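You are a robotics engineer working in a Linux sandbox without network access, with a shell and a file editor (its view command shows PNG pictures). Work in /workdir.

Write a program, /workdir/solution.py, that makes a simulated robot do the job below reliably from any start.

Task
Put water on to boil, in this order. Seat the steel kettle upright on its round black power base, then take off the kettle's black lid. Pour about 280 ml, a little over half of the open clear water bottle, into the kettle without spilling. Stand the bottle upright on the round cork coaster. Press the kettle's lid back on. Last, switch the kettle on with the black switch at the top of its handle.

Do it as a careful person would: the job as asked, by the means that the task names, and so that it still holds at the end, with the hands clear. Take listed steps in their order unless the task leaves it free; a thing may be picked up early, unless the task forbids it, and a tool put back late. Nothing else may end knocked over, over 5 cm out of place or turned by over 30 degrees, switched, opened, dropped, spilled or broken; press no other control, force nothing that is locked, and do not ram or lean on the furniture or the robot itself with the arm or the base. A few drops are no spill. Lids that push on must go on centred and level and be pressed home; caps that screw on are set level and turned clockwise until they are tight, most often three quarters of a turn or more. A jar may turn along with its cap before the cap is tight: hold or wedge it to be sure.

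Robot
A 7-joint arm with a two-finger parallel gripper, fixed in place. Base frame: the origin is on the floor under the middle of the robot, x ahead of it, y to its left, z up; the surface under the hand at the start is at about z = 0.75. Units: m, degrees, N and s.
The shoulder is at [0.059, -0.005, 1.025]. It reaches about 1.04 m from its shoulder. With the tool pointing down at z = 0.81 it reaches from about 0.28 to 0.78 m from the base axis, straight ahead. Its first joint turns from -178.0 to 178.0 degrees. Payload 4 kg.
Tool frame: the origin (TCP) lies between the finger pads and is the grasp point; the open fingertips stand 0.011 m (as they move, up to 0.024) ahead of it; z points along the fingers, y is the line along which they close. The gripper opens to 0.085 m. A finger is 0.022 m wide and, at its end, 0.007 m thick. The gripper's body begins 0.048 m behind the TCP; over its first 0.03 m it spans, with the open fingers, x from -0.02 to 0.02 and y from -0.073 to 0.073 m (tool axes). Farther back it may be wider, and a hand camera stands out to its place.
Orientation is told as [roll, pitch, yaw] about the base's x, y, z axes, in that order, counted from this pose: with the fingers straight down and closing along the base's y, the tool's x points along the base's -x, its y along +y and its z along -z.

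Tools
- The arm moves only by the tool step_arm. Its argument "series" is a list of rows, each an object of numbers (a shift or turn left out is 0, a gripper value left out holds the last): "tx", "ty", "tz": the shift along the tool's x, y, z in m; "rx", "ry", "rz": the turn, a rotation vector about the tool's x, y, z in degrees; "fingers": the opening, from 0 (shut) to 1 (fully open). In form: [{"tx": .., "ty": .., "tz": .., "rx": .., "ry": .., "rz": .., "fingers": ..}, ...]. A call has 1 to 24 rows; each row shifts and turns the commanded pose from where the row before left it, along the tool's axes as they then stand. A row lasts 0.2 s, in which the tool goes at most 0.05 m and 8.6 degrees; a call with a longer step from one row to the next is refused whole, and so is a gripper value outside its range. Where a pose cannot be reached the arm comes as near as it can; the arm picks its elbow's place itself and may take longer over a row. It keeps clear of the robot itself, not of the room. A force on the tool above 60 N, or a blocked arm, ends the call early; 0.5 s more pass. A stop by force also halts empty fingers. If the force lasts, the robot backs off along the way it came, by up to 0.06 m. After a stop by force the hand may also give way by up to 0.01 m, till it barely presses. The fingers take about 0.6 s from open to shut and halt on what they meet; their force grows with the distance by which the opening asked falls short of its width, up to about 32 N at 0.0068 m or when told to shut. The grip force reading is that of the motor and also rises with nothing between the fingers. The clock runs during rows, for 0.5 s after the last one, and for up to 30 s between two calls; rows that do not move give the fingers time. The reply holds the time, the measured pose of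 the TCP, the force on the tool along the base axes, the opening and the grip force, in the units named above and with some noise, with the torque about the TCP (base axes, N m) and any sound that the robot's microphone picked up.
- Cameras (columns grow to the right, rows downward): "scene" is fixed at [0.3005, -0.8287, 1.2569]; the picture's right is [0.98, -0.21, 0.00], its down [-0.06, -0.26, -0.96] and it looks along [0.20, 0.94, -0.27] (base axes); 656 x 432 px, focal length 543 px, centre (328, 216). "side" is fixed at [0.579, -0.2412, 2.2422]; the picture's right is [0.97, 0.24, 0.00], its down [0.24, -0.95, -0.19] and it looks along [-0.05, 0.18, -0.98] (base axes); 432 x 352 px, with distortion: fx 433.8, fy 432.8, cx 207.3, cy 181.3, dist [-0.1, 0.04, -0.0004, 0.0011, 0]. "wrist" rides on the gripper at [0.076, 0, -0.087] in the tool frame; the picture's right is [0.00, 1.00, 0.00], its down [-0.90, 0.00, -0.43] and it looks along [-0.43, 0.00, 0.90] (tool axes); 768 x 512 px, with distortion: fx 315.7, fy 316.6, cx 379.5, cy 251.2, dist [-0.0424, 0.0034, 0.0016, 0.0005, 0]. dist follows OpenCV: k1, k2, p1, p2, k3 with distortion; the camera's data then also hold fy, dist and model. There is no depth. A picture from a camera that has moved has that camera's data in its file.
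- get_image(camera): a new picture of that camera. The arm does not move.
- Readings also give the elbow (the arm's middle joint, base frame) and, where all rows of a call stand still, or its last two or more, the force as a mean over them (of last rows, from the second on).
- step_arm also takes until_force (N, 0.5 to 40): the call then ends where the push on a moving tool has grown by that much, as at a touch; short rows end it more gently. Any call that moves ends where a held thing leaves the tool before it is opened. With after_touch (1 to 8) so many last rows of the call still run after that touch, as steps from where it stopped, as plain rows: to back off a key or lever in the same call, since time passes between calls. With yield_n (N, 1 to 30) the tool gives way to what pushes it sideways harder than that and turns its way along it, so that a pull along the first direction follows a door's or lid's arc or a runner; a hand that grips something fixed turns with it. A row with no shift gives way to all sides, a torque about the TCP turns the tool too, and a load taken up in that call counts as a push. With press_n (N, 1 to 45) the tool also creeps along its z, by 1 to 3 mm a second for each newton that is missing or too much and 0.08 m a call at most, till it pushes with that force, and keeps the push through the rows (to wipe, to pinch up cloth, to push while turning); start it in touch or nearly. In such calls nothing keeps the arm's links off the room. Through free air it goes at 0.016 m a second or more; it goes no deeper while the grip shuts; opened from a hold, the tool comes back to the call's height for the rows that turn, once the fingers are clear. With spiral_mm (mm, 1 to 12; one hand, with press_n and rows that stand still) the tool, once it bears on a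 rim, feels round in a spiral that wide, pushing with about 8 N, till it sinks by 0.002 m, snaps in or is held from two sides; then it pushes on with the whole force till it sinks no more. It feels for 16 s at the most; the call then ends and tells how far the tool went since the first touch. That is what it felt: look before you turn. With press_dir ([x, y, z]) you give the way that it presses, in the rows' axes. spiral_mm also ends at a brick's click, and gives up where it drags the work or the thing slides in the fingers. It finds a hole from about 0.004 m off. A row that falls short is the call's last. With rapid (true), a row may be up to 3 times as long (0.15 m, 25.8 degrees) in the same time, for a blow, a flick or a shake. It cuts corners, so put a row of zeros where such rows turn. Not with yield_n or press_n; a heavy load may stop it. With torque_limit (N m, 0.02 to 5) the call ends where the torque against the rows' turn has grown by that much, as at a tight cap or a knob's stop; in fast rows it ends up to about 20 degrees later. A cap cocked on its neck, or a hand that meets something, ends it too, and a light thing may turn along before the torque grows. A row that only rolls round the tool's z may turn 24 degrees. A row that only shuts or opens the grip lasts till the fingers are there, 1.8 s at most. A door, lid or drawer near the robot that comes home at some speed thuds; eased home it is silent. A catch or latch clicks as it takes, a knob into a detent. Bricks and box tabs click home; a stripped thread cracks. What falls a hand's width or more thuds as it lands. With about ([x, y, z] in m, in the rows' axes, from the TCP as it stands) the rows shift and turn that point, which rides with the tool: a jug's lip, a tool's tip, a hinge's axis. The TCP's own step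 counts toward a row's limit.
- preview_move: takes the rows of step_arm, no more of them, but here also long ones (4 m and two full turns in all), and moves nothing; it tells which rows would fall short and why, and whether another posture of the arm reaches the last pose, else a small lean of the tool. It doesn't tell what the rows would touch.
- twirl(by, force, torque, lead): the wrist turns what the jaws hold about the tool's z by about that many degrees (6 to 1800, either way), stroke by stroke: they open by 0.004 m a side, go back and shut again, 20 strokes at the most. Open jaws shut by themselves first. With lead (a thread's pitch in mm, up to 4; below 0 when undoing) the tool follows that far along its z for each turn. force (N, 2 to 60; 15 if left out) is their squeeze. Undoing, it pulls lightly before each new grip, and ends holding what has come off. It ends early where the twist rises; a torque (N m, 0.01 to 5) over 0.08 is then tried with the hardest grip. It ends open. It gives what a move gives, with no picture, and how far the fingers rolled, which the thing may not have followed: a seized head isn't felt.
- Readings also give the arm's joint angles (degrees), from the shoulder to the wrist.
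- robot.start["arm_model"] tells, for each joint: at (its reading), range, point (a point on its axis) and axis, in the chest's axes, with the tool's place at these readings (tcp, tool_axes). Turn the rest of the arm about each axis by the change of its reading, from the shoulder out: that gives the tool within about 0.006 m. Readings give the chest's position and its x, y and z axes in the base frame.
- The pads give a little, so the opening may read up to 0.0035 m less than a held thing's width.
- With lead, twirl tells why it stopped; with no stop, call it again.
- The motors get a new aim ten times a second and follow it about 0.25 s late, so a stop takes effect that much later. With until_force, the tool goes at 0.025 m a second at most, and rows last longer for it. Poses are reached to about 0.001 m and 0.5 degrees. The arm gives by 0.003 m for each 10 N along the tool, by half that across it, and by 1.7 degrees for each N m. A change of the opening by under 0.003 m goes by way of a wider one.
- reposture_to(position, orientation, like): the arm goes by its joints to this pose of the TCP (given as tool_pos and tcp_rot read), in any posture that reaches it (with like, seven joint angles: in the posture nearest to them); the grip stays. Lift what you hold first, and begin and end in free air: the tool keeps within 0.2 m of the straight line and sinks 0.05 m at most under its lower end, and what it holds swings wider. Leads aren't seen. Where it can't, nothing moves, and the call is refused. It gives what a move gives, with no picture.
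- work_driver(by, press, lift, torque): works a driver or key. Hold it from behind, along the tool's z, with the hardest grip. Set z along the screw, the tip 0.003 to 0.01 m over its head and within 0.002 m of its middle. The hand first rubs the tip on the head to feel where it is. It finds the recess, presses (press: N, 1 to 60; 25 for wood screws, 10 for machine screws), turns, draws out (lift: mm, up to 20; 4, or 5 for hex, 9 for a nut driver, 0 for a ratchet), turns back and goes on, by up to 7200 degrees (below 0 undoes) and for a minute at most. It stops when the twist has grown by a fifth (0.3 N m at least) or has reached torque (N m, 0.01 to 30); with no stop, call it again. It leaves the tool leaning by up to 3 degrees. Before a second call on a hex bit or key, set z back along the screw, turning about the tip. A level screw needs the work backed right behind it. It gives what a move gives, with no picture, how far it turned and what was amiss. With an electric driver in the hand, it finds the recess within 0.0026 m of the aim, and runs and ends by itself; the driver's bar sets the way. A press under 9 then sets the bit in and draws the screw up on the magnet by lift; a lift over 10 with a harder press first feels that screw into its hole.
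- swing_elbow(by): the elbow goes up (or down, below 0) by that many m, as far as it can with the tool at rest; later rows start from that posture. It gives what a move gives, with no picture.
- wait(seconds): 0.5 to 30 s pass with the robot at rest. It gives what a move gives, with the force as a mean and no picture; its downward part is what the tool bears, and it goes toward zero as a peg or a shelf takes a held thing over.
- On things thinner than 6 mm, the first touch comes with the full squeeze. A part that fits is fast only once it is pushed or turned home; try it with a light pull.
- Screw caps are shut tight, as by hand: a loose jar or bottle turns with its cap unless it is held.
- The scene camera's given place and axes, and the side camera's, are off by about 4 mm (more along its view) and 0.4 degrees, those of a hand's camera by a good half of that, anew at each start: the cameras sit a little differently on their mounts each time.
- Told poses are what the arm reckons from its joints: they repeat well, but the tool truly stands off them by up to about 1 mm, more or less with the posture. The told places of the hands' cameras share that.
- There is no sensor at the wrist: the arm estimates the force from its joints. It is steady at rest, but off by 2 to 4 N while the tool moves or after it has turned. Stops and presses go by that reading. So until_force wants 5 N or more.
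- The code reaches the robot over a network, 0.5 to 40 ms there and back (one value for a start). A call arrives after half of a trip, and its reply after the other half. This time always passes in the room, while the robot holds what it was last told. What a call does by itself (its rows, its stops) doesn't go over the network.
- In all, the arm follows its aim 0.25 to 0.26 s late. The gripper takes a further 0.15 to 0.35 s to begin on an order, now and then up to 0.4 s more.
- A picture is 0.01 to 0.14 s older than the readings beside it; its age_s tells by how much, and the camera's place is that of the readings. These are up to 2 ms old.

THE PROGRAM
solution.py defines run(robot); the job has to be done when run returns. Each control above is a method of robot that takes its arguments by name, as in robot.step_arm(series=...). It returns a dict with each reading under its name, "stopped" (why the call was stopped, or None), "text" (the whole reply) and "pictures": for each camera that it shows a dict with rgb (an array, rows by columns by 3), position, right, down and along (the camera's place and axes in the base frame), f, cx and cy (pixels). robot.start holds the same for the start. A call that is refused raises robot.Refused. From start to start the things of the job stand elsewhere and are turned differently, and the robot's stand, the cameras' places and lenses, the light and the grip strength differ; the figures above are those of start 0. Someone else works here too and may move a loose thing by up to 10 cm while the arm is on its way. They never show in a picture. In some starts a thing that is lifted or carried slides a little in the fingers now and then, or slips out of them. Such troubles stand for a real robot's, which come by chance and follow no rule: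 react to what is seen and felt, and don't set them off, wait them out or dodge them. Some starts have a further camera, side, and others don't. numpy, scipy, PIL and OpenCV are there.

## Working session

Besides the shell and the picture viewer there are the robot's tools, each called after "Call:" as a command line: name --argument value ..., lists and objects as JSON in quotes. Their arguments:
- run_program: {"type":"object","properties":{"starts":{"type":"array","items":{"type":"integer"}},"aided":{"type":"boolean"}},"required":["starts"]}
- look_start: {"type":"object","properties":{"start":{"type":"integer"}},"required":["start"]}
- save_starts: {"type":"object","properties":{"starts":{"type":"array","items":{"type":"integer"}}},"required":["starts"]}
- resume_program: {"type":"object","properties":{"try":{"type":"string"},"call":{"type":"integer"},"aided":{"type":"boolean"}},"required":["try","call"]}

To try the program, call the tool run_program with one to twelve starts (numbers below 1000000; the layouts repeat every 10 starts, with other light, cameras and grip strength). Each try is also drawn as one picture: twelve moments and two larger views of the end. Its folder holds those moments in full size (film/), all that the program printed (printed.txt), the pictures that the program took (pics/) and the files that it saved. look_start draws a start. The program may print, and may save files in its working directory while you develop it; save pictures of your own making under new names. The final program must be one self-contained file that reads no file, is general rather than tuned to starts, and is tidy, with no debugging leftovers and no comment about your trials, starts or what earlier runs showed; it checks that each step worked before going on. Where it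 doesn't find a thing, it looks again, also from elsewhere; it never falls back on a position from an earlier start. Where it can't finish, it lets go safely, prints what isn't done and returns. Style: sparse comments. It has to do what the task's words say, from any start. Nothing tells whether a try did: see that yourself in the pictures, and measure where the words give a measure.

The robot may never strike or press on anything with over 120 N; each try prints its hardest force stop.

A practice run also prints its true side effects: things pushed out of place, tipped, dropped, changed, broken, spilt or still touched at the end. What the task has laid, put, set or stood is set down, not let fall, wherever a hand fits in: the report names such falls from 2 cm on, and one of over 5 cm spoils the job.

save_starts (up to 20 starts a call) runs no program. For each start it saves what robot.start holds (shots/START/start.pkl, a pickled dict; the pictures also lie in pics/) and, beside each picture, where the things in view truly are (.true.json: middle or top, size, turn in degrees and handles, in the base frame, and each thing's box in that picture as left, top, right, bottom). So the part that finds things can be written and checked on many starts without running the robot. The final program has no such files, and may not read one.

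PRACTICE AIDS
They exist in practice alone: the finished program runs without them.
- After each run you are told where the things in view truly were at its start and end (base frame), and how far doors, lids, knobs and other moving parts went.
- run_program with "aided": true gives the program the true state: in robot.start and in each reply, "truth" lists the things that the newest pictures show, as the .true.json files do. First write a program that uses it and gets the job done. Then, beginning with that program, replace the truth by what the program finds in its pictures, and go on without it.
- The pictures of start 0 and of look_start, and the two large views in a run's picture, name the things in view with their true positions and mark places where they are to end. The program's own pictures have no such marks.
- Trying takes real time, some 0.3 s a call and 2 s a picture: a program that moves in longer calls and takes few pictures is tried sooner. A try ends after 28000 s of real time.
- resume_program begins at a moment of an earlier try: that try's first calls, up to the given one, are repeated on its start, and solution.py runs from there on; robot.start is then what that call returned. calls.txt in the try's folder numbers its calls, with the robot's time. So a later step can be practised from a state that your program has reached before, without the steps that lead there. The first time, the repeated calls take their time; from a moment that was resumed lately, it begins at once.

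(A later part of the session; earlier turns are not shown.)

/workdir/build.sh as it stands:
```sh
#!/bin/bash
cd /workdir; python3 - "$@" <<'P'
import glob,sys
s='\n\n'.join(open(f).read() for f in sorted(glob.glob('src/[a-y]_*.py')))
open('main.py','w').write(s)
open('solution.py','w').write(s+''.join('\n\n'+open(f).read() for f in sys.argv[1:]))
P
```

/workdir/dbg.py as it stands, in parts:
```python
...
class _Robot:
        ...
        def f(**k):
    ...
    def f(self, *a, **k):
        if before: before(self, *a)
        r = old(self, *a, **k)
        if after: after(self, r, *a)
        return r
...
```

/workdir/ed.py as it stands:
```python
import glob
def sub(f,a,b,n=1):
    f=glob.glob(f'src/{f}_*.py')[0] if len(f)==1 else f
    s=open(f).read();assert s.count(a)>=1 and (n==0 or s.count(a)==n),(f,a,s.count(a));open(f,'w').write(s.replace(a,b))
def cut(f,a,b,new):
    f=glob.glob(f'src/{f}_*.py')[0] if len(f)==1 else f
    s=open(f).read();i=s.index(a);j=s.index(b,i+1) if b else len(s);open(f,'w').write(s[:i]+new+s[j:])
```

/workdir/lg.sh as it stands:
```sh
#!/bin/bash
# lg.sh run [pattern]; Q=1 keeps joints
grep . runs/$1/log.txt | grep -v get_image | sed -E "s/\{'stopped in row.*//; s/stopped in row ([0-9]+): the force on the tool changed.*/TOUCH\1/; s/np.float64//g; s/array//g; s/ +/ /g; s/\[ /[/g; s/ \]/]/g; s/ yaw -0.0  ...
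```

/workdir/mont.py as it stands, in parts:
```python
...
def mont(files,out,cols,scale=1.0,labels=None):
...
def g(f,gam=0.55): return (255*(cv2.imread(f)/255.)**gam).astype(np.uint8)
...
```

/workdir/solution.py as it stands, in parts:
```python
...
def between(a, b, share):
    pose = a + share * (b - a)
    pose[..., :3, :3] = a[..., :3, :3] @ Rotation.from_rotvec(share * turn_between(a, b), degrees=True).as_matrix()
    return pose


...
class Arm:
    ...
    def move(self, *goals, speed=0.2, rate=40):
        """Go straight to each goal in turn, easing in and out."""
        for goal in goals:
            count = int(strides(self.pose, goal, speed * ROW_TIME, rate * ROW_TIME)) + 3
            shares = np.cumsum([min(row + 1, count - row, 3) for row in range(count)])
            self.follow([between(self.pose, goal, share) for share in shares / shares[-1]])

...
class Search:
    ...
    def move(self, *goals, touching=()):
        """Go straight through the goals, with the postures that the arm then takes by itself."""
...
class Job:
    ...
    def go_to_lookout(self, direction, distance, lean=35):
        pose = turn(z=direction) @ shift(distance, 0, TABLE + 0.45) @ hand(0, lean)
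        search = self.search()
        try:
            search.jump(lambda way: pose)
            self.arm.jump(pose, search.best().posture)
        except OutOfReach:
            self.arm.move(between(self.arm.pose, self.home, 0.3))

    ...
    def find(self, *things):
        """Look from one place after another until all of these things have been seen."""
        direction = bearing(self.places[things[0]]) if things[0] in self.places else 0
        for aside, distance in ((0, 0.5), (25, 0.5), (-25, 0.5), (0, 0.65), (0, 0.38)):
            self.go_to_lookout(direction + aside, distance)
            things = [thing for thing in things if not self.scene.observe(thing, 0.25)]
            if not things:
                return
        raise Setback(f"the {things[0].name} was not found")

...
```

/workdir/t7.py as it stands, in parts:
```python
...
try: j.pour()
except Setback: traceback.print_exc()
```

```bash
cd /workdir && W=170 ./lg.sh 062_start7 | sed -n '/DROP/,/== close_kettle/p' | grep -E "grip|obs bottle|==|Setback|step6|level" | head -50
```

```text
Setback: the held thing left the tool.
== recover t=167.7
 #104 t169.9 step6 p[.6636 -.2494 .9797] F[-.7 .6 -3.] w0.0852/0 T[.665 -.264 .854]/-80/0 
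== find_astray t=173.8
 obs bottle [1v 1.00/25 ..5.. 1v 1.00/25] [.6652 -.2645 .75] yaw -80.9 ERR [.2 -.5 .5] tt 0
== pour t=180.0
 obs bottle [1v 1.00/38 ..3.. 3v .99/72] [.6649 -.2641 .75] yaw -80.9 ERR [-.1 -.1 .5] tt 0
 obs bottle [1v .94/65 ..3.. 3v .95/125] [.6649 -.2645 .75] yaw -80.9 ERR [-.1 -.5 .5] tt 0
 #118 t199.6 step6 p[.6646 -.2616 .8636] F[-.1 .1 -1.9] w0.0537/16 T[.665 -.264 .854]/-80/0 
 grip bottle [1v .75/144 1v .92/173] slid [-.5 .7 1.2] rot [-. . -.] tilt .1 ERR [-.5 -1.2 -.1] tt 0
 grip bottle [1v .39/76 1v 1.00/222] slid [-.3 .7 2.9] rot [.3 -9.2 .] tilt 9.2 ERR [.6 -3.7 .] tt 7
 grip bottle [1v .83/157 1v .99/188] slid [.3 .7 7.7] rot [.7 -15.6 .] tilt 6.4 ERR [5.2 3.4 -.3] tt 2
 grip bottle [1v .86/163 1v 1.00/188] slid [.3 .7 7.2] rot [.2 -15.9 -.1] tilt 39.4 ERR [5.2 3.7 -.9] tt 39
 grip bottle [1v .75/143 1v .88/168] slid [.3 .7 7.7] rot [-.5 -15.9 -.2] tilt 87.3 ERR [4.3 4.3 -.2] tt 88
 grip bottle [1v .77/119 1v .95/146] slid [.5 .8 13.9] rot [.3 -18.1 -.] tilt 2.6 ERR [7. 3.3 -.7] tt 3
 grip bottle [1v .75/115 1v .94/142] slid [.5 .8 14.] rot [-.3 -17.8 -.1] tilt .9 ERR [3.2 -7.1 -.9] tt 5
 grip bottle [1v .74/113 1v .93/143] slid [.5 .8 13.6] rot [-.9 -17.6 -.2] tilt 1.3 ERR [-4.4 -5.5 -.7] tt 5
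 grip bottle [1v .74/112 1v .94/143] slid [.5 .8 13.7] rot [-.9 -17.6 -.2] tilt 1.3 ERR [-4.6 -5.8 -1.3] tt 5
The waters level does not show; the amount is judged by the bottles tilt.
== stand_bottle t=249.5
 grip bottle [1v .74/112 1v .93/143] slid [.5 .8 13.8] rot [-.7 -17.5 -.2] tilt .3 ERR [-4. -5.7 -1.2] tt 5
 grip bottle [1v .75/114 1v .94/142] slid [.5 .8 13.8] rot [-1. -17.5 -.2] tilt .6 ERR [-4.4 -6.1 -1.] tt 5
 grip bottle [1v .83/126 1v .99/149] slid [.5 .8 14.] rot [-.7 -17.8 -.2] tilt .3 ERR [-4.6 -5.8 -1.] tt 5
 #163 t266.9 step6 p[.3159 -.0847 .8836] F[-.9 .6 -.5] w0.0852/0 T[.319 -.08 .862]/-119/4 
 obs bottle [1v .14/11 ..5.. 1v .99/80] [.3236 -.0743 .756] yaw -120.1 ERR [-.4 -.3 .5] tt 0
 #168 t271.3 step6 p[.3459 -.0303 1.0712] F[-1.3 .4 -1.6] w0.0852/0 T[.324 -.074 .86]/-118/0 
 obs bottle [1v 1.00/42 ..3.. 3v .95/130] [.3238 -.0743 .756] yaw -120.1 ERR [-.2 -.3 .5] tt 0
Setback: the bottle is not on the coaster.
== recover t=271.3
== stand_bottle t=272.5
 obs bottle [1v 1.00/39 ..3.. 3v .99/161] [.3239 -.0743 .756] yaw -120.1 ERR [-.1 -.3 .5] tt 0
 #174 t278.4 step6 p[.3457 .0058 .911] F[-1.7 -.3 .2] w0.0852/0 T[.324 -.074 .86]/-118/0 
 obs bottle [1v .96/65 ..3.. 3v .97/145] [.3239 -.0744 .756] yaw -120.1 ERR [-.1 -.4 .5] tt 0
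 #178 t284.4 step6 p[.3245 -.0718 .8702] F[-1.6 -.2 .] w0.0543/21 T[.324 -.074 .86]/-118/0 
 grip bottle [1v .55/102 1v .94/173] slid [-1.6 .2 2.1] rot [-. . .] tilt .2 ERR [-.9 -2.2 -.4] tt 0
 grip bottle [1v .19/38 ..77.. 1v .40/32] slid [-1.5 .2 22.6] rot [.5 -. -.] tilt .4 ERR [-.4 -2.6 -2.6] tt 0
 grip bottle [1v .71/104 1v .98/143] slid [-1.5 .2 22.4] rot [.6 -.5 -.] tilt .6 ERR [-1. -2.5 -2.5] tt 1
 grip bottle [1v .74/110 1v .97/142] slid [-1.5 .2 22.2] rot [.4 -.3 -.] tilt .6 ERR [-1. -2.4 -1.8] tt 1
 grip bottle [1v .66/98 1v .97/142] slid [-1.5 .2 22.4] rot [.4 -.4 -.] tilt .2 ERR [-.7 -2.4 -2.1] tt 1
 #199 t306.9 step6 p[.3147 -.0815 .8893] F[.6 .4 -1.3] w0.0852/0 T[.315 -.083 .86]/-115/0 
 obs bottle [1v .97/61 ..3.. 1v .97/61] [.314 -.0835 .756] yaw -105.3 ERR [-1. -.5 .5] tt 0
 #202 t311.0 step6 p[.3349 -.0055 1.0706] F[-.2 .6 -1.2] w0.0852/0 T[.315 -.083 .86]/-115/0 
 obs bottle [1v 1.00/39 ..3.. 2v .90/92] [.3146 -.0832 .756] yaw -105.3 ERR [-.4 -.2 .5] tt 0
== close_kettle t=311.0
```

```bash
cd /workdir && cat > e_11.py <<'P'
from ed import *
sub('g','''        except OutOfReach:
            self.arm.move(between(self.arm.pose, self.home, 0.3))''','''        except Setback:
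            self.arm.move(between(self.arm.pose, self.home, 0.3))''')
sub('g','''        for aside, distance in ((0, 0.5), (25, 0.5), (-25, 0.5), (0, 0.65), (0, 0.38)):
            self.go_to_lookout(direction + aside, distance)''','''        for aside, distance, lean in ((0, 0.5, 35), (25, 0.5, 35), (-25, 0.5, 35), (0, 0.65, 35), (0, 0.42, 15)):
            self.go_to_lookout(direction + aside, distance, lean)''')
P
python3 e_11.py && ./build.sh && python3 -c "import solution" && diff sol_059.py solution.py; awk 'length>120' solution.py
```

```text
193a194
> WATER_SHAPE = [Part(circles((WATER_RADIUS - 0.001, 0)), True), Part(box((-0.04, -0.004), (-0.04, 0.04), (0,)), False)]
253a255
>                       "green": 8 * cv2.GaussianBlur(np.log((green + 0.05) / (red + 0.05)), (0, 0), 1.2),
382,383c384,385
<         def misses(trial):
<             change = posed(trial) @ inverse(now)
---
>         def misses(guess):
>             change = posed(guess) @ inverse(now)
500c502,508
<     return level if fall.max() > max(0.0025, 2 * fall[np.abs(levels - level) > 0.006].max()) else None
---
>     if fall.max() < max(0.0025, 2 * fall[np.abs(levels - level) > 0.006].max()):
>         return None
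>     # The size of the surface tells its depth even where the bottle's lean is not well known.
>     surface = upright(bottle @ shift(z=level))
>     for _ in range(2):
>         surface = fit([(view, WATER_SHAPE, "green")], surface, (0.02, 0.02, 0.04, 0, 0, 0), 0.006).pose
>     return (inverse(bottle) @ surface)[2, 3]
618c626
<         self.width = reply["gripper_width"]
---
>         self.width, self.pinch = reply["gripper_width"], reply["finger_force"]
1104c1112
<         except OutOfReach:
---
>         except Setback:
1118,1119c1126,1127
<         for aside, distance in ((0, 0.5), (25, 0.5), (-25, 0.5), (0, 0.65), (0, 0.38)):
<             self.go_to_lookout(direction + aside, distance)
---
>         for aside, distance, lean in ((0, 0.5, 35), (25, 0.5, 35), (-25, 0.5, 35), (0, 0.65, 35), (0, 0.42, 15)):
>             self.go_to_lookout(direction + aside, distance, lean)
1175c1183
<         return abs(self.arm.width - self.grasp.width) < 0.007
---
>         return abs(self.arm.width - self.grasp.width) < 0.007 and self.arm.pinch > 4
```

Call:
run_program --starts '[220,221,222,223,224,225,226,227,228,229]'

```text
start 220: the program ran to its end; ended at 301 s after 186 calls; force stops 0; side effects: none; picture: runs/063_start220/film.png
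truly, at the start (base frame, m): steel kettle middle [0.661, 0.225, 0.839], turned 20.0 degrees; kettle base top [0.557, 0.003, 0.763], turned -155.0 degrees; water bottle middle [0.695, -0.211, 0.854], turned -24.0 degrees; coaster top [0.39, -0.017, 0.756], turned 99.0 degrees; kettle switch middle [0.723, 0.248, 0.93], turned to 0.0 degrees (shut 0.0, open 14.0); kettle lid middle [0.637, 0.217, 0.912], turned 20.0 degrees
truly, at the end (base frame, m): steel kettle middle [0.576, -0.015, 0.852], turned -45.0 degrees; water bottle middle [0.389, -0.02, 0.86], turned 48.0 degrees; coaster top [0.39, -0.017, 0.756], turned 99.0 degrees; kettle switch middle [0.622, -0.062, 0.939], turned to 14.0 degrees (shut 0.0, open 14.0); kettle lid middle [0.558, 0.002, 0.925], turned -45.0 degrees
truly, parts that move: kettle switch turns from 0 (shut) to 14 (open) degrees: 0 at the start, 0 to 14 on the way, 14 at the end
About 293 ml are poured.

start 221: the program ran to its end; ended at 290 s after 184 calls; force stops 0; side effects: none; picture: runs/063_start221/film.png
truly, at the start (base frame, m): steel kettle middle [0.557, 0.095, 0.839], turned 148.0 degrees; kettle base top [0.833, 0.102, 0.763], turned 167.0 degrees; water bottle middle [0.689, -0.306, 0.854], turned -54.0 degrees; coaster top [0.296, 0.047, 0.756], turned -152.0 degrees; kettle switch middle [0.501, 0.13, 0.93], turned to 0.0 degrees (shut 0.0, open 14.0); kettle lid middle [0.578, 0.081, 0.912], turned 148.0 degrees
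truly, at the end (base frame, m): steel kettle middle [0.808, 0.108, 0.852], turned 165.0 degrees; water bottle middle [0.297, 0.047, 0.86], turned 52.0 degrees; coaster top [0.296, 0.047, 0.756], turned -152.0 degrees; kettle switch middle [0.744, 0.124, 0.939], turned to 14.0 degrees (shut 0.0, open 14.0); kettle lid middle [0.832, 0.101, 0.925], turned 165.0 degrees; kettle base middle [0.833, 0.102, 0.761], turned -116.0 degrees; white curtain middle [0.999, 0.086, 1.351], its own corners [[0.984, 0.437, 0.752], [1.069, -0.299, 0.751], [1.021, -0.213, 1.964], [0.979, 0.399, 1.965]], 5% lying open; kettle cord middle [0.918, -0.035, 0.76]; white tray middle [0.726, 0.429, 0.758], turned -88.0 degrees; face cloth middle [0.724, 0.442, 0.764], its own corners [[0.589, 0.396, 0.773], [0.591, 0.487, 0.773], [0.853, 0.486, 0.77], [0.85, 0.394, 0.767]], 36% lying open
truly, parts that move: kettle switch turns from 0 (shut) to 14 (open) degrees: 0 at the start, 0 to 14 on the way, 14 at the end; cutlery drawer slides from 0 (shut) to 310 (open) mm: 0 at the start, 0 to 0 on the way, 0 at the end; sundries drawer slides from 0 (shut) to 310 (open) mm: 0 at the start, 0 to 0 on the way, 0 at the end
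About 282 ml are poured.

start 222: the program ran to its end; ended at 264 s after 175 calls; force stops 0; side effects: none; picture: runs/063_start222/film.png
truly, at the start (base frame, m): steel kettle middle [0.472, 0.077, 0.839], turned 51.0 degrees; kettle base top [0.654, 0.001, 0.763], turned 81.0 degrees; water bottle middle [0.73, -0.296, 0.854], turned 161.0 degrees; coaster top [0.296, -0.026, 0.756], turned -11.0 degrees; kettle switch middle [0.513, 0.129, 0.93], turned to 0.0 degrees (shut 0.0, open 14.0); kettle lid middle [0.456, 0.058, 0.912], turned 51.0 degrees; coaster middle [0.296, -0.026, 0.753], turned -11.0 degrees
truly, at the end (base frame, m): steel kettle middle [0.66, 0.026, 0.852], turned 75.0 degrees; water bottle middle [0.292, -0.025, 0.86], turned 87.0 degrees; coaster top [0.296, -0.026, 0.756], turned -11.0 degrees; kettle switch middle [0.676, 0.089, 0.939], turned to 14.0 degrees (shut 0.0, open 14.0); kettle lid middle [0.653, 0.001, 0.925], turned 76.0 degrees; kettle base middle [0.654, 0.0, 0.761], turned 158.0 degrees; kettle cord middle [0.779, -0.034, 0.776]; white curtain middle [0.949, 0.036, 1.351], its own corners [[0.934, 0.387, 0.752], [1.019, -0.349, 0.751], [0.971, -0.263, 1.964], [0.929, 0.349, 1.965]], 5% lying open; white tray middle [0.676, 0.379, 0.758], turned -88.0 degrees; face cloth middle [0.674, 0.392, 0.764], its own corners [[0.539, 0.346, 0.773], [0.541, 0.437, 0.773], [0.803, 0.436, 0.77], [0.8, 0.344, 0.767]], 36% lying open
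truly, parts that move: kettle switch turns from 0 (shut) to 14 (open) degrees: 0 at the start, 0 to 14 on the way, 14 at the end
About 283 ml are poured.

start 223: the program ran to its end; ended at 284 s after 189 calls; force stops 0; side effects: none; picture: runs/063_start223/film.png
truly, at the start (base frame, m): steel kettle middle [0.56, 0.127, 0.839], turned 90.0 degrees; kettle base top [0.714, 0.091, 0.763], turned 166.0 degrees; water bottle middle [0.645, -0.14, 0.854], turned -72.0 degrees; coaster top [0.442, -0.242, 0.756], turned -70.0 degrees; kettle switch middle [0.56, 0.194, 0.93], turned to 0.0 degrees (shut 0.0, open 14.0); kettle lid middle [0.56, 0.102, 0.912], turned 90.0 degrees
truly, at the end (base frame, m): steel kettle middle [0.687, 0.099, 0.852], turned 165.0 degrees; water bottle middle [0.449, -0.24, 0.86], turned 173.0 degrees; coaster top [0.442, -0.242, 0.756], turned -70.0 degrees; kettle switch middle [0.623, 0.116, 0.939], turned to 14.0 degrees (shut 0.0, open 14.0); kettle lid middle [0.711, 0.092, 0.925], turned 165.0 degrees; kettle base middle [0.714, 0.091, 0.761], turned -117.0 degrees; white tray middle [0.726, 0.379, 0.758], turned -87.0 degrees; face cloth middle [0.724, 0.393, 0.764], its own corners [[0.589, 0.346, 0.773], [0.591, 0.437, 0.773], [0.853, 0.436, 0.77], [0.85, 0.344, 0.767]], 36% lying open; kettle cord middle [0.841, -0.086, 0.769]
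truly, parts that move: kettle switch turns from 0 (shut) to 14 (open) degrees: 0 at the start, 0 to 14 on the way, 14 at the end
About 269 ml are poured.

start 224: the program ran to its end; ended at 261 s after 167 calls; force stops 0; side effects: none; picture: runs/063_start224/film.png
truly, at the start (base frame, m): steel kettle middle [0.644, 0.242, 0.839], turned 85.0 degrees; kettle base top [0.668, -0.015, 0.763], turned -20.0 degrees; water bottle middle [0.649, -0.271, 0.854], turned 173.0 degrees; coaster top [0.298, -0.078, 0.756], turned -96.0 degrees; kettle switch middle [0.65, 0.308, 0.93], turned to 0.0 degrees (shut 0.0, open 14.0); coaster middle [0.298, -0.078, 0.753], turned -96.0 degrees; kettle lid middle [0.642, 0.217, 0.912], turned 85.0 degrees
truly, at the end (base frame, m): steel kettle middle [0.681, 0.01, 0.852], turned 61.0 degrees; water bottle middle [0.3, -0.077, 0.86], turned 128.0 degrees; coaster top [0.298, -0.078, 0.756], turned -96.0 degrees; kettle switch middle [0.713, 0.067, 0.939], turned to 14.0 degrees (shut 0.0, open 14.0); kettle lid middle [0.668, -0.012, 0.925], turned 61.0 degrees; kettle base middle [0.668, -0.015, 0.761], turned 57.0 degrees; kettle cord middle [0.856, 0.019, 0.76]; white curtain middle [0.949, 0.136, 1.351], its own corners [[0.934, 0.487, 0.752], [1.019, -0.249, 0.751], [0.971, -0.163, 1.964], [0.929, 0.449, 1.965]], 5% lying open; socket lead middle [0.975, -0.127, 0.865]; bottle cap middle [0.59, -0.16, 0.757], turned -90.0 degrees
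truly, parts that move: kettle switch turns from 0 (shut) to 14 (open) degrees: 0 at the start, 0 to 14 on the way, 14 at the end
About 281 ml are poured.

start 225: the program ran to its end; ended at 285 s after 183 calls; force stops 0; side effects: none; picture: runs/063_start225/film.png
truly, at the start (base frame, m): steel kettle middle [0.545, 0.243, 0.839], turned 151.0 degrees; kettle base top [0.805, -0.001, 0.763], turned 5.0 degrees; water bottle middle [0.771, -0.349, 0.854], turned 27.0 degrees; coaster top [0.389, -0.191, 0.756], turned -153.0 degrees; kettle switch middle [0.487, 0.275, 0.93], turned to 0.0 degrees (shut 0.0, open 14.0); kettle lid middle [0.567, 0.231, 0.912], turned 151.0 degrees
truly, at the end (base frame, m): steel kettle middle [0.777, 0.006, 0.852], turned 165.0 degrees; water bottle middle [0.391, -0.189, 0.86], turned -44.0 degrees; coaster top [0.388, -0.191, 0.756], turned -153.0 degrees; kettle switch middle [0.713, 0.023, 0.939], turned to 14.0 degrees (shut 0.0, open 14.0); kettle lid middle [0.801, -0.001, 0.925], turned 165.0 degrees; kettle base middle [0.805, -0.001, 0.761], turned 82.0 degrees; kettle cord middle [0.94, 0.017, 0.76]; bottle cap middle [0.64, -0.21, 0.757], turned -90.0 degrees; white curtain middle [0.999, 0.086, 1.351], its own corners [[0.984, 0.437, 0.752], [1.069, -0.299, 0.751], [1.021, -0.212, 1.964], [0.979, 0.399, 1.965]], 5% lying open
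truly, parts that move: kettle switch turns from 0 (shut) to 14 (open) degrees: 0 at the start, 0 to 14 on the way, 14 at the end
About 269 ml are poured.

start 226: the program ran to its end; ended at 276 s after 178 calls; force stops 0; side effects: none; picture: runs/063_start226/film.png
truly, at the start (base frame, m): steel kettle middle [0.51, 0.177, 0.839], turned 90.0 degrees; kettle base top [0.654, 0.196, 0.763], turned 150.0 degrees; water bottle middle [0.569, -0.049, 0.854], turned 132.0 degrees; coaster top [0.375, 0.012, 0.756], turned -156.0 degrees; kettle switch middle [0.51, 0.243, 0.93], turned to 0.0 degrees (shut 0.0, open 14.0); kettle lid middle [0.51, 0.152, 0.912], turned 90.0 degrees
truly, at the end (base frame, m): steel kettle middle [0.628, 0.201, 0.852], turned 166.0 degrees; water bottle middle [0.376, 0.015, 0.86], turned 104.0 degrees; coaster top [0.375, 0.012, 0.756], turned -156.0 degrees; kettle switch middle [0.564, 0.218, 0.939], turned to 14.0 degrees (shut 0.0, open 14.0); kettle lid middle [0.652, 0.195, 0.925], turned 165.0 degrees; kettle base middle [0.654, 0.196, 0.761], turned -133.0 degrees; white tray middle [0.676, 0.429, 0.758], turned -88.0 degrees; face cloth middle [0.674, 0.442, 0.764], its own corners [[0.539, 0.396, 0.773], [0.541, 0.487, 0.773], [0.803, 0.486, 0.77], [0.8, 0.394, 0.767]], 36% lying open; coaster middle [0.375, 0.012, 0.753], turned -156.0 degrees; kettle cord middle [0.773, -0.004, 0.776]
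truly, parts that move: kettle switch turns from 0 (shut) to 14 (open) degrees: 0 at the start, 0 to 14 on the way, 14 at the end
About 266 ml are poured.

start 227: the program ran to its end; ended at 303 s after 189 calls; force stops 0; side effects: none; picture: runs/063_start227/film.png
truly, at the start (base frame, m): steel kettle middle [0.47, 0.264, 0.839], turned 40.0 degrees; kettle base top [0.744, 0.02, 0.763], turned 99.0 degrees; water bottle middle [0.664, -0.299, 0.854], turned -86.0 degrees; coaster top [0.313, -0.086, 0.756], turned -166.0 degrees; kettle switch middle [0.521, 0.307, 0.93], turned to 0.0 degrees (shut 0.0, open 14.0); kettle lid middle [0.451, 0.248, 0.912], turned 40.0 degrees
truly, at the end (base frame, m): steel kettle middle [0.765, 0.001, 0.852], turned -45.0 degrees; water bottle middle [0.317, -0.081, 0.86], turned -105.0 degrees; coaster top [0.313, -0.086, 0.756], turned -166.0 degrees; kettle switch middle [0.812, -0.046, 0.939], turned to 14.0 degrees (shut 0.0, open 14.0); kettle lid middle [0.747, 0.018, 0.925], turned -44.0 degrees; kettle cord middle [0.834, -0.011, 0.76]; kettle base middle [0.744, 0.02, 0.761], turned 176.0 degrees; white curtain middle [0.949, 0.136, 1.351], its own corners [[0.934, 0.487, 0.752], [1.019, -0.249, 0.751], [0.971, -0.163, 1.964], [0.929, 0.449, 1.965]], 5% lying open; bottle cap middle [0.59, -0.16, 0.757], turned -90.0 degrees
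truly, parts that move: kettle switch turns from 0 (shut) to 14 (open) degrees: 0 at the start, 0 to 14 on the way, 14 at the end
About 269 ml are poured.

start 228: the program ran to its end; ended at 298 s after 190 calls; force stops 0; side effects: none; picture: runs/063_start228/film.png
truly, at the start (base frame, m): steel kettle middle [0.616, 0.09, 0.839], turned 149.0 degrees; kettle base top [0.806, -0.034, 0.763], turned 10.0 degrees; water bottle middle [0.541, -0.118, 0.854], turned -108.0 degrees; coaster top [0.353, -0.279, 0.756], turned 153.0 degrees; kettle switch middle [0.56, 0.124, 0.93], turned to 0.0 degrees (shut 0.0, open 14.0); kettle lid middle [0.638, 0.077, 0.912], turned 149.0 degrees
truly, at the end (base frame, m): steel kettle middle [0.781, -0.046, 0.852], turned -150.0 degrees; water bottle middle [0.355, -0.277, 0.86], turned -122.0 degrees; coaster top [0.353, -0.279, 0.756], turned 153.0 degrees; kettle switch middle [0.724, -0.079, 0.939], turned to 14.0 degrees (shut 0.0, open 14.0); kettle lid middle [0.803, -0.033, 0.925], turned -150.0 degrees; kettle base middle [0.806, -0.034, 0.761], turned 87.0 degrees; socket lead middle [0.975, -0.227, 0.865]; kettle cord middle [0.916, -0.023, 0.76]; bottle cap middle [0.59, -0.26, 0.757], turned -90.0 degrees; white curtain middle [0.949, 0.036, 1.351], its own corners [[0.934, 0.387, 0.752], [1.019, -0.349, 0.751], [0.971, -0.263, 1.964], [0.929, 0.349, 1.965]], 5% lying open
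truly, parts that move: kettle switch turns from 0 (shut) to 14 (open) degrees: 0 at the start, 0 to 14 on the way, 14 at the end; cutlery drawer slides from 0 (shut) to 310 (open) mm: 0 at the start, 0 to 0 on the way, 0 at the end
About 273 ml are poured.

start 229: the program ran to its end; ended at 254 s after 168 calls; force stops 0; side effects: none; picture: runs/063_start229/film.png
truly, at the start (base frame, m): steel kettle middle [0.602, 0.217, 0.839], turned 93.0 degrees; kettle base top [0.754, -0.004, 0.763], turned 105.0 degrees; water bottle middle [0.75, -0.208, 0.854], turned -138.0 degrees; coaster top [0.301, -0.099, 0.756], turned -85.0 degrees; kettle switch middle [0.598, 0.283, 0.93], turned to 0.0 degrees (shut 0.0, open 14.0); kettle lid middle [0.603, 0.192, 0.912], turned 93.0 degrees
truly, at the end (base frame, m): steel kettle middle [0.728, 0.003, 0.852], turned 165.0 degrees; water bottle middle [0.302, -0.097, 0.86], turned 136.0 degrees; coaster top [0.301, -0.099, 0.756], turned -85.0 degrees; kettle switch middle [0.664, 0.02, 0.939], turned to 14.0 degrees (shut 0.0, open 14.0); kettle lid middle [0.752, -0.003, 0.925], turned 165.0 degrees; kettle base middle [0.754, -0.004, 0.761], turned -178.0 degrees; kettle cord middle [0.821, 0.016, 0.765]; bottle cap middle [0.59, -0.16, 0.757], turned -90.0 degrees; socket lead middle [0.975, -0.127, 0.865]; white curtain middle [0.949, 0.136, 1.351], its own corners [[0.934, 0.487, 0.752], [1.019, -0.249, 0.751], [0.971, -0.163, 1.964], [0.929, 0.449, 1.965]], 5% lying open; mug middle [0.515, -0.3, 0.797], turned -125.0 degrees
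truly, parts that move: kettle switch turns from 0 (shut) to 14 (open) degrees: 0 at the start, 0 to 14 on the way, 14 at the end; sundries drawer slides from 0 (shut) to 310 (open) mm: 0 at the start, 0 to 0 on the way, 0 at the end
About 272 ml are poured.
```

```bash
cd /workdir && cp solution.py sol_063.py && ls runs/063_start220/film && cat > t55.py <<'P'
from mont import *
import sys
ds=sorted(glob.glob(f'runs/{sys.argv[1]}*'))
mont([(255*(cv2.imread(d+'/film.png')[600:,16:624]/255.)**.75).astype(np.uint8) for d in ds],'v/a.png',4,.55,[d[-3:] for d in ds])
P
python3 t55.py 063
```

```text
00_0s.png
01_30s.png
02_52s.png
03_71s.png
04_93s.png
05_111s.png
06_133s.png
07_164s.png
08_192s.png
09_221s.png
10_262s.png
11_301s.png
```

View /workdir/v/a.png

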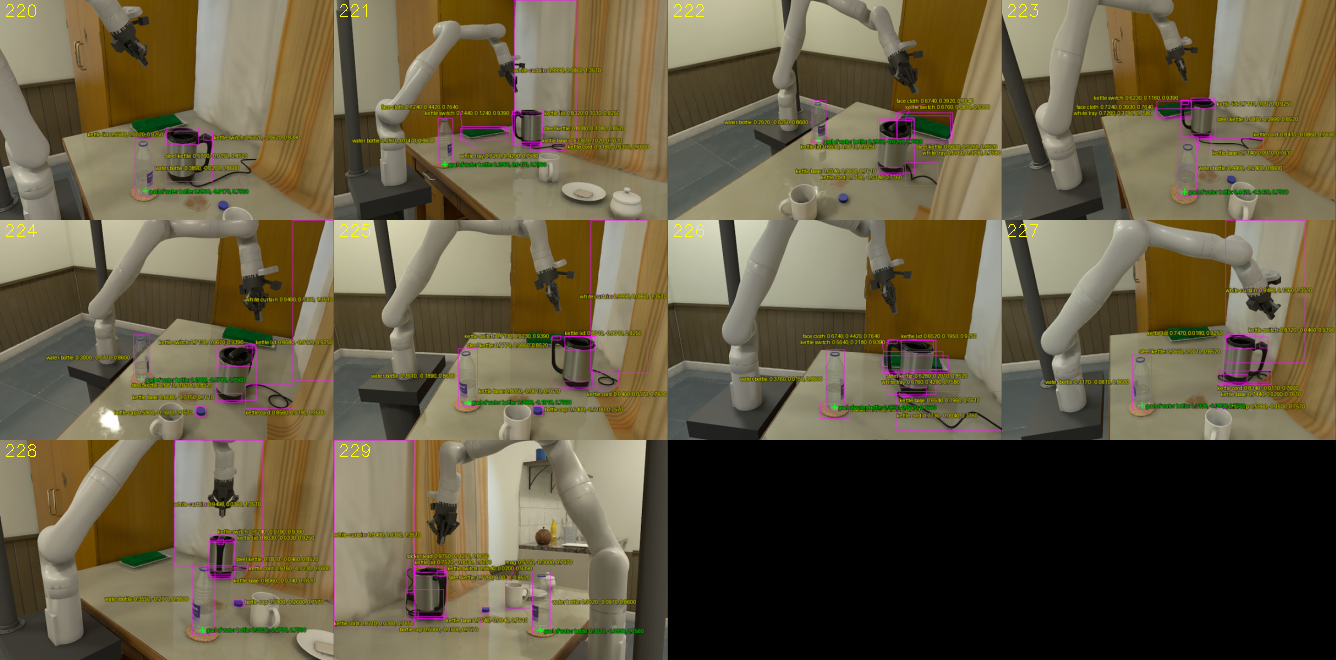

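Call:
run_program --starts '[5230,17231,40232,88233,123234,250235,431236,600237,777238,912239]'

```text
start 5230: the program ran to its end; ended at 300 s after 186 calls; force stops 0; side effects: none; picture: runs/064_start5230/film.png
truly, at the start (base frame, m): steel kettle middle [0.661, 0.225, 0.839], turned 20.0 degrees; kettle base top [0.557, 0.003, 0.763], turned -155.0 degrees; water bottle middle [0.695, -0.211, 0.854], turned -24.0 degrees; coaster top [0.39, -0.017, 0.756], turned 99.0 degrees; kettle switch middle [0.723, 0.248, 0.93], turned to 0.0 degrees (shut 0.0, open 14.0); kettle lid middle [0.637, 0.217, 0.912], turned 20.0 degrees; coaster middle [0.39, -0.017, 0.753], turned 99.0 degrees
truly, at the end (base frame, m): steel kettle middle [0.576, -0.016, 0.852], turned -45.0 degrees; water bottle middle [0.39, -0.018, 0.86], turned 51.0 degrees; coaster top [0.39, -0.017, 0.756], turned 99.0 degrees; kettle switch middle [0.622, -0.062, 0.939], turned to 14.0 degrees (shut 0.0, open 14.0); kettle lid middle [0.558, 0.002, 0.925], turned -45.0 degrees; kettle base middle [0.557, 0.003, 0.761], turned -78.0 degrees; kettle cord middle [0.775, -0.094, 0.772]; bottle cap middle [0.59, -0.21, 0.757], turned -90.0 degrees; coaster middle [0.39, -0.017, 0.753], turned 99.0 degrees; mug middle [0.515, -0.35, 0.797], turned -125.0 degrees
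truly, parts that move: kettle switch turns from 0 (shut) to 14 (open) degrees: 0 at the start, 0 to 14 on the way, 14 at the end
About 277 ml are poured.

start 17231: the program ran to its end; ended at 291 s after 187 calls; force stops 0; side effects: none; picture: runs/064_start17231/film.png
truly, at the start (base frame, m): steel kettle middle [0.557, 0.095, 0.839], turned 148.0 degrees; kettle base top [0.833, 0.102, 0.763], turned 167.0 degrees; water bottle middle [0.689, -0.306, 0.854], turned -54.0 degrees; coaster top [0.296, 0.047, 0.756], turned -152.0 degrees; kettle switch middle [0.501, 0.13, 0.93], turned to 0.0 degrees (shut 0.0, open 14.0); kettle lid middle [0.578, 0.081, 0.912], turned 148.0 degrees; mug middle [0.565, -0.35, 0.797], turned -125.0 degrees
truly, at the end (base frame, m): steel kettle middle [0.81, 0.112, 0.852], turned 165.0 degrees; water bottle middle [0.295, 0.047, 0.86], turned 52.0 degrees; coaster top [0.296, 0.047, 0.756], turned -152.0 degrees; kettle switch middle [0.747, 0.129, 0.939], turned to 14.0 degrees (shut 0.0, open 14.0); kettle lid middle [0.835, 0.106, 0.925], turned 165.0 degrees; kettle base middle [0.833, 0.102, 0.761], turned -116.0 degrees; white curtain middle [0.999, 0.086, 1.351], its own corners [[0.984, 0.437, 0.752], [1.069, -0.299, 0.751], [1.021, -0.213, 1.964], [0.979, 0.399, 1.965]], 5% lying open; kettle cord middle [0.918, -0.035, 0.76]; white tray middle [0.726, 0.429, 0.758], turned -88.0 degrees; face cloth middle [0.724, 0.442, 0.764], its own corners [[0.589, 0.396, 0.773], [0.591, 0.487, 0.773], [0.853, 0.486, 0.77], [0.85, 0.394, 0.767]], 36% lying open
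truly, parts that move: kettle switch turns from 0 (shut) to 14 (open) degrees: 0 at the start, 0 to 14 on the way, 14 at the end; cutlery drawer slides from 0 (shut) to 310 (open) mm: 0 at the start, 0 to 0 on the way, 0 at the end
About 283 ml are poured.

start 40232: the program ran to its end; ended at 269 s after 174 calls; force stops 0; side effects: none; picture: runs/064_start40232/film.png
truly, at the start (base frame, m): steel kettle middle [0.472, 0.077, 0.839], turned 51.0 degrees; kettle base top [0.654, 0.001, 0.763], turned 81.0 degrees; water bottle middle [0.73, -0.296, 0.854], turned 161.0 degrees; coaster top [0.296, -0.026, 0.756], turned -11.0 degrees; kettle switch middle [0.513, 0.129, 0.93], turned to 0.0 degrees (shut 0.0, open 14.0); kettle lid middle [0.456, 0.058, 0.912], turned 51.0 degrees; coaster middle [0.296, -0.026, 0.753], turned -11.0 degrees
truly, at the end (base frame, m): steel kettle middle [0.661, 0.027, 0.852], turned 75.0 degrees; water bottle middle [0.297, -0.025, 0.86], turned 87.0 degrees; coaster top [0.296, -0.026, 0.756], turned -11.0 degrees; kettle switch middle [0.677, 0.091, 0.939], turned to 14.0 degrees (shut 0.0, open 14.0); kettle lid middle [0.654, 0.003, 0.925], turned 74.0 degrees; kettle base middle [0.654, 0.001, 0.761], turned 158.0 degrees; kettle cord middle [0.779, -0.034, 0.776]; white curtain middle [0.949, 0.036, 1.351], its own corners [[0.934, 0.387, 0.752], [1.019, -0.349, 0.751], [0.971, -0.263, 1.964], [0.929, 0.349, 1.965]], 5% lying open; white tray middle [0.676, 0.379, 0.758], turned -88.0 degrees; face cloth middle [0.674, 0.392, 0.764], its own corners [[0.539, 0.346, 0.773], [0.541, 0.437, 0.773], [0.803, 0.436, 0.77], [0.8, 0.344, 0.767]], 36% lying open
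truly, parts that move: kettle switch turns from 0 (shut) to 14 (open) degrees: 0 at the start, 0 to 14 on the way, 14 at the end; cutlery drawer slides from 0 (shut) to 310 (open) mm: 0 at the start, 0 to 0 on the way, 0 at the end; sundries drawer slides from 0 (shut) to 310 (open) mm: 0 at the start, 0 to 0 on the way, 0 at the end
About 285 ml are poured.

start 88233: the program ran to its end; ended at 287 s after 192 calls; force stops 0; side effects: none; picture: runs/064_start88233/film.png
truly, at the start (base frame, m): steel kettle middle [0.56, 0.127, 0.839], turned 90.0 degrees; kettle base top [0.714, 0.091, 0.763], turned 166.0 degrees; water bottle middle [0.645, -0.14, 0.854], turned -72.0 degrees; coaster top [0.442, -0.242, 0.756], turned -70.0 degrees; kettle switch middle [0.56, 0.193, 0.93], turned to 0.0 degrees (shut 0.0, open 14.0); kettle lid middle [0.56, 0.102, 0.912], turned 90.0 degrees
truly, at the end (base frame, m): steel kettle middle [0.688, 0.099, 0.852], turned 166.0 degrees; water bottle middle [0.444, -0.237, 0.86], turned 171.0 degrees; coaster top [0.442, -0.242, 0.756], turned -70.0 degrees; kettle switch middle [0.624, 0.115, 0.939], turned to 14.0 degrees (shut 0.0, open 14.0); kettle lid middle [0.712, 0.093, 0.925], turned 167.0 degrees; kettle base middle [0.714, 0.091, 0.761], turned -117.0 degrees; white tray middle [0.726, 0.379, 0.758], turned -88.0 degrees; face cloth middle [0.724, 0.392, 0.764], its own corners [[0.589, 0.346, 0.773], [0.591, 0.437, 0.773], [0.853, 0.436, 0.77], [0.85, 0.344, 0.767]], 36% lying open; kettle cord middle [0.841, -0.086, 0.769]
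truly, parts that move: kettle switch turns from 0 (shut) to 14 (open) degrees: 0 at the start, 0 to 14 on the way, 14 at the end; cutlery drawer slides from 0 (shut) to 310 (open) mm: 0 at the start, 0 to 0 on the way, 0 at the end
About 290 ml are poured.

start 123234: the program ran to its end; ended at 267 s after 170 calls; force stops 0; side effects: none; picture: runs/064_start123234/film.png
truly, at the start (base frame, m): steel kettle middle [0.644, 0.242, 0.839], turned 85.0 degrees; kettle base top [0.668, -0.015, 0.763], turned -20.0 degrees; water bottle middle [0.649, -0.271, 0.854], turned 173.0 degrees; coaster top [0.298, -0.078, 0.756], turned -96.0 degrees; kettle switch middle [0.65, 0.308, 0.93], turned to 0.0 degrees (shut 0.0, open 14.0); kettle lid middle [0.642, 0.217, 0.912], turned 85.0 degrees; coaster middle [0.298, -0.078, 0.753], turned -96.0 degrees
truly, at the end (base frame, m): steel kettle middle [0.681, 0.009, 0.852], turned 60.0 degrees; water bottle middle [0.299, -0.076, 0.86], turned 128.0 degrees; coaster top [0.298, -0.078, 0.756], turned -96.0 degrees; kettle switch middle [0.714, 0.066, 0.939], turned to 14.0 degrees (shut 0.0, open 14.0); kettle lid middle [0.668, -0.013, 0.925], turned 60.0 degrees; kettle base middle [0.668, -0.015, 0.761], turned 57.0 degrees; kettle cord middle [0.856, 0.019, 0.76]; white curtain middle [0.949, 0.136, 1.351], its own corners [[0.934, 0.487, 0.752], [1.019, -0.249, 0.751], [0.971, -0.163, 1.964], [0.929, 0.449, 1.965]], 5% lying open; socket lead middle [0.975, -0.127, 0.865]; bottle cap middle [0.59, -0.16, 0.757], turned -90.0 degrees; kettle plug middle [0.968, -0.122, 0.781], turned -90.0 degrees
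truly, parts that move: kettle switch turns from 0 (shut) to 14 (open) degrees: 0 at the start, 0 to 14 on the way, 14 at the end
About 282 ml are poured.

start 250235: the program ran to its end; ended at 298 s after 191 calls; force stops 0; side effects: none; picture: runs/064_start250235/film.png
truly, at the start (base frame, m): steel kettle middle [0.545, 0.243, 0.839], turned 151.0 degrees; kettle base top [0.805, -0.001, 0.763], turned 5.0 degrees; water bottle middle [0.771, -0.349, 0.854], turned 27.0 degrees; coaster top [0.389, -0.191, 0.756], turned -153.0 degrees; kettle switch middle [0.487, 0.275, 0.93], turned to 0.0 degrees (shut 0.0, open 14.0); kettle lid middle [0.567, 0.231, 0.912], turned 151.0 degrees
truly, at the end (base frame, m): steel kettle middle [0.782, 0.005, 0.852], turned 166.0 degrees; water bottle middle [0.389, -0.189, 0.86], turned -32.0 degrees; coaster top [0.389, -0.191, 0.756], turned -153.0 degrees; kettle switch middle [0.718, 0.021, 0.939], turned to 14.0 degrees (shut 0.0, open 14.0); kettle lid middle [0.806, -0.001, 0.925], turned 165.0 degrees; kettle base middle [0.805, -0.002, 0.761], turned 82.0 degrees; kettle cord middle [0.94, 0.017, 0.76]; bottle cap middle [0.64, -0.21, 0.757], turned -90.0 degrees; white curtain middle [0.999, 0.086, 1.351], its own corners [[0.984, 0.437, 0.752], [1.069, -0.299, 0.751], [1.021, -0.213, 1.964], [0.979, 0.399, 1.965]], 5% lying open
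truly, parts that move: kettle switch turns from 0 (shut) to 14 (open) degrees: 0 at the start, 0 to 14 on the way, 14 at the end; cutlery drawer slides from 0 (shut) to 310 (open) mm: 0 at the start, 0 to 0 on the way, 0 at the end
About 284 ml are poured.

start 431236: the program ran to its end; ended at 342 s after 217 calls; force stops 0; side effects: none; picture: runs/064_start431236/film.png
truly, at the start (base frame, m): steel kettle middle [0.51, 0.177, 0.839], turned 90.0 degrees; kettle base top [0.654, 0.196, 0.763], turned 150.0 degrees; water bottle middle [0.569, -0.049, 0.854], turned 132.0 degrees; coaster top [0.375, 0.012, 0.756], turned -156.0 degrees; kettle switch middle [0.51, 0.243, 0.93], turned to 0.0 degrees (shut 0.0, open 14.0); kettle lid middle [0.51, 0.152, 0.912], turned 90.0 degrees
truly, at the end (base frame, m): steel kettle middle [0.627, 0.201, 0.852], turned 165.0 degrees; water bottle middle [0.376, 0.01, 0.86], turned 104.0 degrees; coaster top [0.375, 0.012, 0.756], turned -155.0 degrees; kettle switch middle [0.563, 0.218, 0.939], turned to 14.0 degrees (shut 0.0, open 14.0); kettle lid middle [0.651, 0.194, 0.925], turned 165.0 degrees; kettle base middle [0.654, 0.196, 0.761], turned -133.0 degrees; white tray middle [0.676, 0.429, 0.758], turned -88.0 degrees; face cloth middle [0.674, 0.442, 0.764], its own corners [[0.539, 0.396, 0.773], [0.541, 0.487, 0.773], [0.803, 0.486, 0.77], [0.8, 0.394, 0.767]], 36% lying open; coaster middle [0.375, 0.012, 0.753], turned -155.0 degrees; kettle cord middle [0.773, -0.004, 0.776]
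truly, parts that move: kettle switch turns from 0 (shut) to 14 (open) degrees: 0 at the start, 0 to 14 on the way, 14 at the end
About 261 ml are poured.
Setback: no safe way within reach was found.

start 600237: the program ran to its end; ended at 292 s after 187 calls; force stops 0; side effects: none; picture: runs/064_start600237/film.png
truly, at the start (base frame, m): steel kettle middle [0.47, 0.264, 0.839], turned 40.0 degrees; kettle base top [0.744, 0.02, 0.763], turned 99.0 degrees; water bottle middle [0.664, -0.299, 0.854], turned -86.0 degrees; coaster top [0.313, -0.086, 0.756], turned -166.0 degrees; kettle switch middle [0.521, 0.307, 0.93], turned to 0.0 degrees (shut 0.0, open 14.0)
truly, at the end (base frame, m): steel kettle middle [0.763, 0.004, 0.852], turned -45.0 degrees; water bottle middle [0.314, -0.087, 0.86], turned -102.0 degrees; coaster top [0.313, -0.086, 0.756], turned -166.0 degrees; kettle switch middle [0.809, -0.042, 0.939], turned to 14.0 degrees (shut 0.0, open 14.0); kettle lid middle [0.745, 0.022, 0.925], turned -46.0 degrees; kettle cord middle [0.834, -0.011, 0.76]; kettle base middle [0.744, 0.02, 0.761], turned 176.0 degrees; white curtain middle [0.949, 0.136, 1.351], its own corners [[0.934, 0.487, 0.752], [1.019, -0.249, 0.751], [0.971, -0.163, 1.964], [0.929, 0.449, 1.965]], 5% lying open; bottle cap middle [0.59, -0.16, 0.757], turned -90.0 degrees
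truly, parts that move: kettle switch turns from 0 (shut) to 14 (open) degrees: 0 at the start, 0 to 14 on the way, 14 at the end; cutlery drawer slides from 0 (shut) to 310 (open) mm: 0 at the start, 0 to 0 on the way, 0 at the end
About 280 ml are poured.

start 777238: the program ran to its end; ended at 289 s after 182 calls; force stops 0; side effects: none; picture: runs/064_start777238/film.png
truly, at the start (base frame, m): steel kettle middle [0.616, 0.09, 0.839], turned 149.0 degrees; kettle base top [0.806, -0.034, 0.763], turned 10.0 degrees; water bottle middle [0.541, -0.118, 0.854], turned -108.0 degrees; coaster top [0.353, -0.279, 0.756], turned 154.0 degrees; kettle switch middle [0.56, 0.124, 0.93], turned to 0.0 degrees (shut 0.0, open 14.0); kettle lid middle [0.638, 0.077, 0.912], turned 149.0 degrees
truly, at the end (base frame, m): steel kettle middle [0.782, -0.048, 0.852], turned -150.0 degrees; water bottle middle [0.356, -0.275, 0.86], turned -120.0 degrees; coaster top [0.353, -0.279, 0.756], turned 153.0 degrees; kettle switch middle [0.725, -0.081, 0.939], turned to 14.0 degrees (shut 0.0, open 14.0); kettle lid middle [0.803, -0.035, 0.925], turned -150.0 degrees; kettle base middle [0.806, -0.034, 0.761], turned 87.0 degrees; socket lead middle [0.975, -0.227, 0.865]; kettle cord middle [0.916, -0.022, 0.76]; bottle cap middle [0.59, -0.26, 0.757], turned -90.0 degrees; white curtain middle [0.949, 0.036, 1.351], its own corners [[0.934, 0.387, 0.752], [1.019, -0.349, 0.751], [0.971, -0.262, 1.964], [0.929, 0.349, 1.965]], 5% lying open
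truly, parts that move: kettle switch turns from 0 (shut) to 14 (open) degrees: 0 at the start, 0 to 14 on the way, 14 at the end; cutlery drawer slides from 0 (shut) to 310 (open) mm: 0 at the start, 0 to 0 on the way, 0 at the end
About 267 ml are poured.

start 912239: the program ran to its end; ended at 298 s after 208 calls; force stops 0; side effects: none; picture: runs/064_start912239/film.png
truly, at the start (base frame, m): steel kettle middle [0.602, 0.217, 0.839], turned 93.0 degrees; kettle base top [0.754, -0.004, 0.763], turned 105.0 degrees; water bottle middle [0.75, -0.208, 0.854], turned -138.0 degrees; coaster top [0.301, -0.099, 0.756], turned -85.0 degrees; kettle switch middle [0.598, 0.283, 0.93], turned to 0.0 degrees (shut 0.0, open 14.0); kettle lid middle [0.603, 0.192, 0.912], turned 93.0 degrees
truly, at the end (base frame, m): steel kettle middle [0.727, 0.002, 0.852], turned 166.0 degrees; water bottle middle [0.302, -0.1, 0.86], turned 133.0 degrees; coaster top [0.301, -0.099, 0.756], turned -85.0 degrees; kettle switch middle [0.663, 0.019, 0.939], turned to 14.0 degrees (shut 0.0, open 14.0); kettle lid middle [0.751, -0.004, 0.925], turned 165.0 degrees; kettle base middle [0.754, -0.004, 0.761], turned -178.0 degrees; kettle cord middle [0.821, 0.016, 0.765]; bottle cap middle [0.59, -0.16, 0.757], turned -90.0 degrees; white curtain middle [0.949, 0.136, 1.351], its own corners [[0.934, 0.487, 0.752], [1.019, -0.249, 0.751], [0.971, -0.163, 1.964], [0.929, 0.449, 1.965]], 5% lying open; mug middle [0.515, -0.3, 0.797], turned -125.0 degrees
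truly, parts that move: kettle switch turns from 0 (shut) to 14 (open) degrees: 0 at the start, 0 to 14 on the way, 14 at the end; sundries drawer slides from 0 (shut) to 310 (open) mm: 0 at the start, 0 to 0 on the way, 0 at the end
About 277 ml are poured.
Setback: the arm stopped: stopped in row 7: the held thing left the tool; the commanded pose is now the measured one.
```

```bash
cd /workdir && python3 - <<'P'
from mont import *
import os
fs=sorted(glob.glob('runs/064_start431236/film/*.png'))[4:]+sorted(glob.glob('runs/064_start912239/film/*.png'))[4:]
mont([g(f,.75) for f in fs],'v/a.png',4,.5,[f.split('start')[1].replace('/film/',' ')[:-4] for f in fs])
P
python3 t55.py 064 >/dev/null; cp v/a.png v/ends064.png; python3 - <<'P'
import sys;sys.path.insert(0,'/workdir')
from mont import *
fs=sorted(glob.glob('runs/064_start431236/film/*.png'))[4:]+sorted(glob.glob('runs/064_start912239/film/*.png'))[4:]
mont([g(f,.75) for f in fs],'v/setbacks064.png',4,.5,[f.split('start')[1].replace('/film/',' ')[:-4] for f in fs])
P
```

```text
(no output)
```

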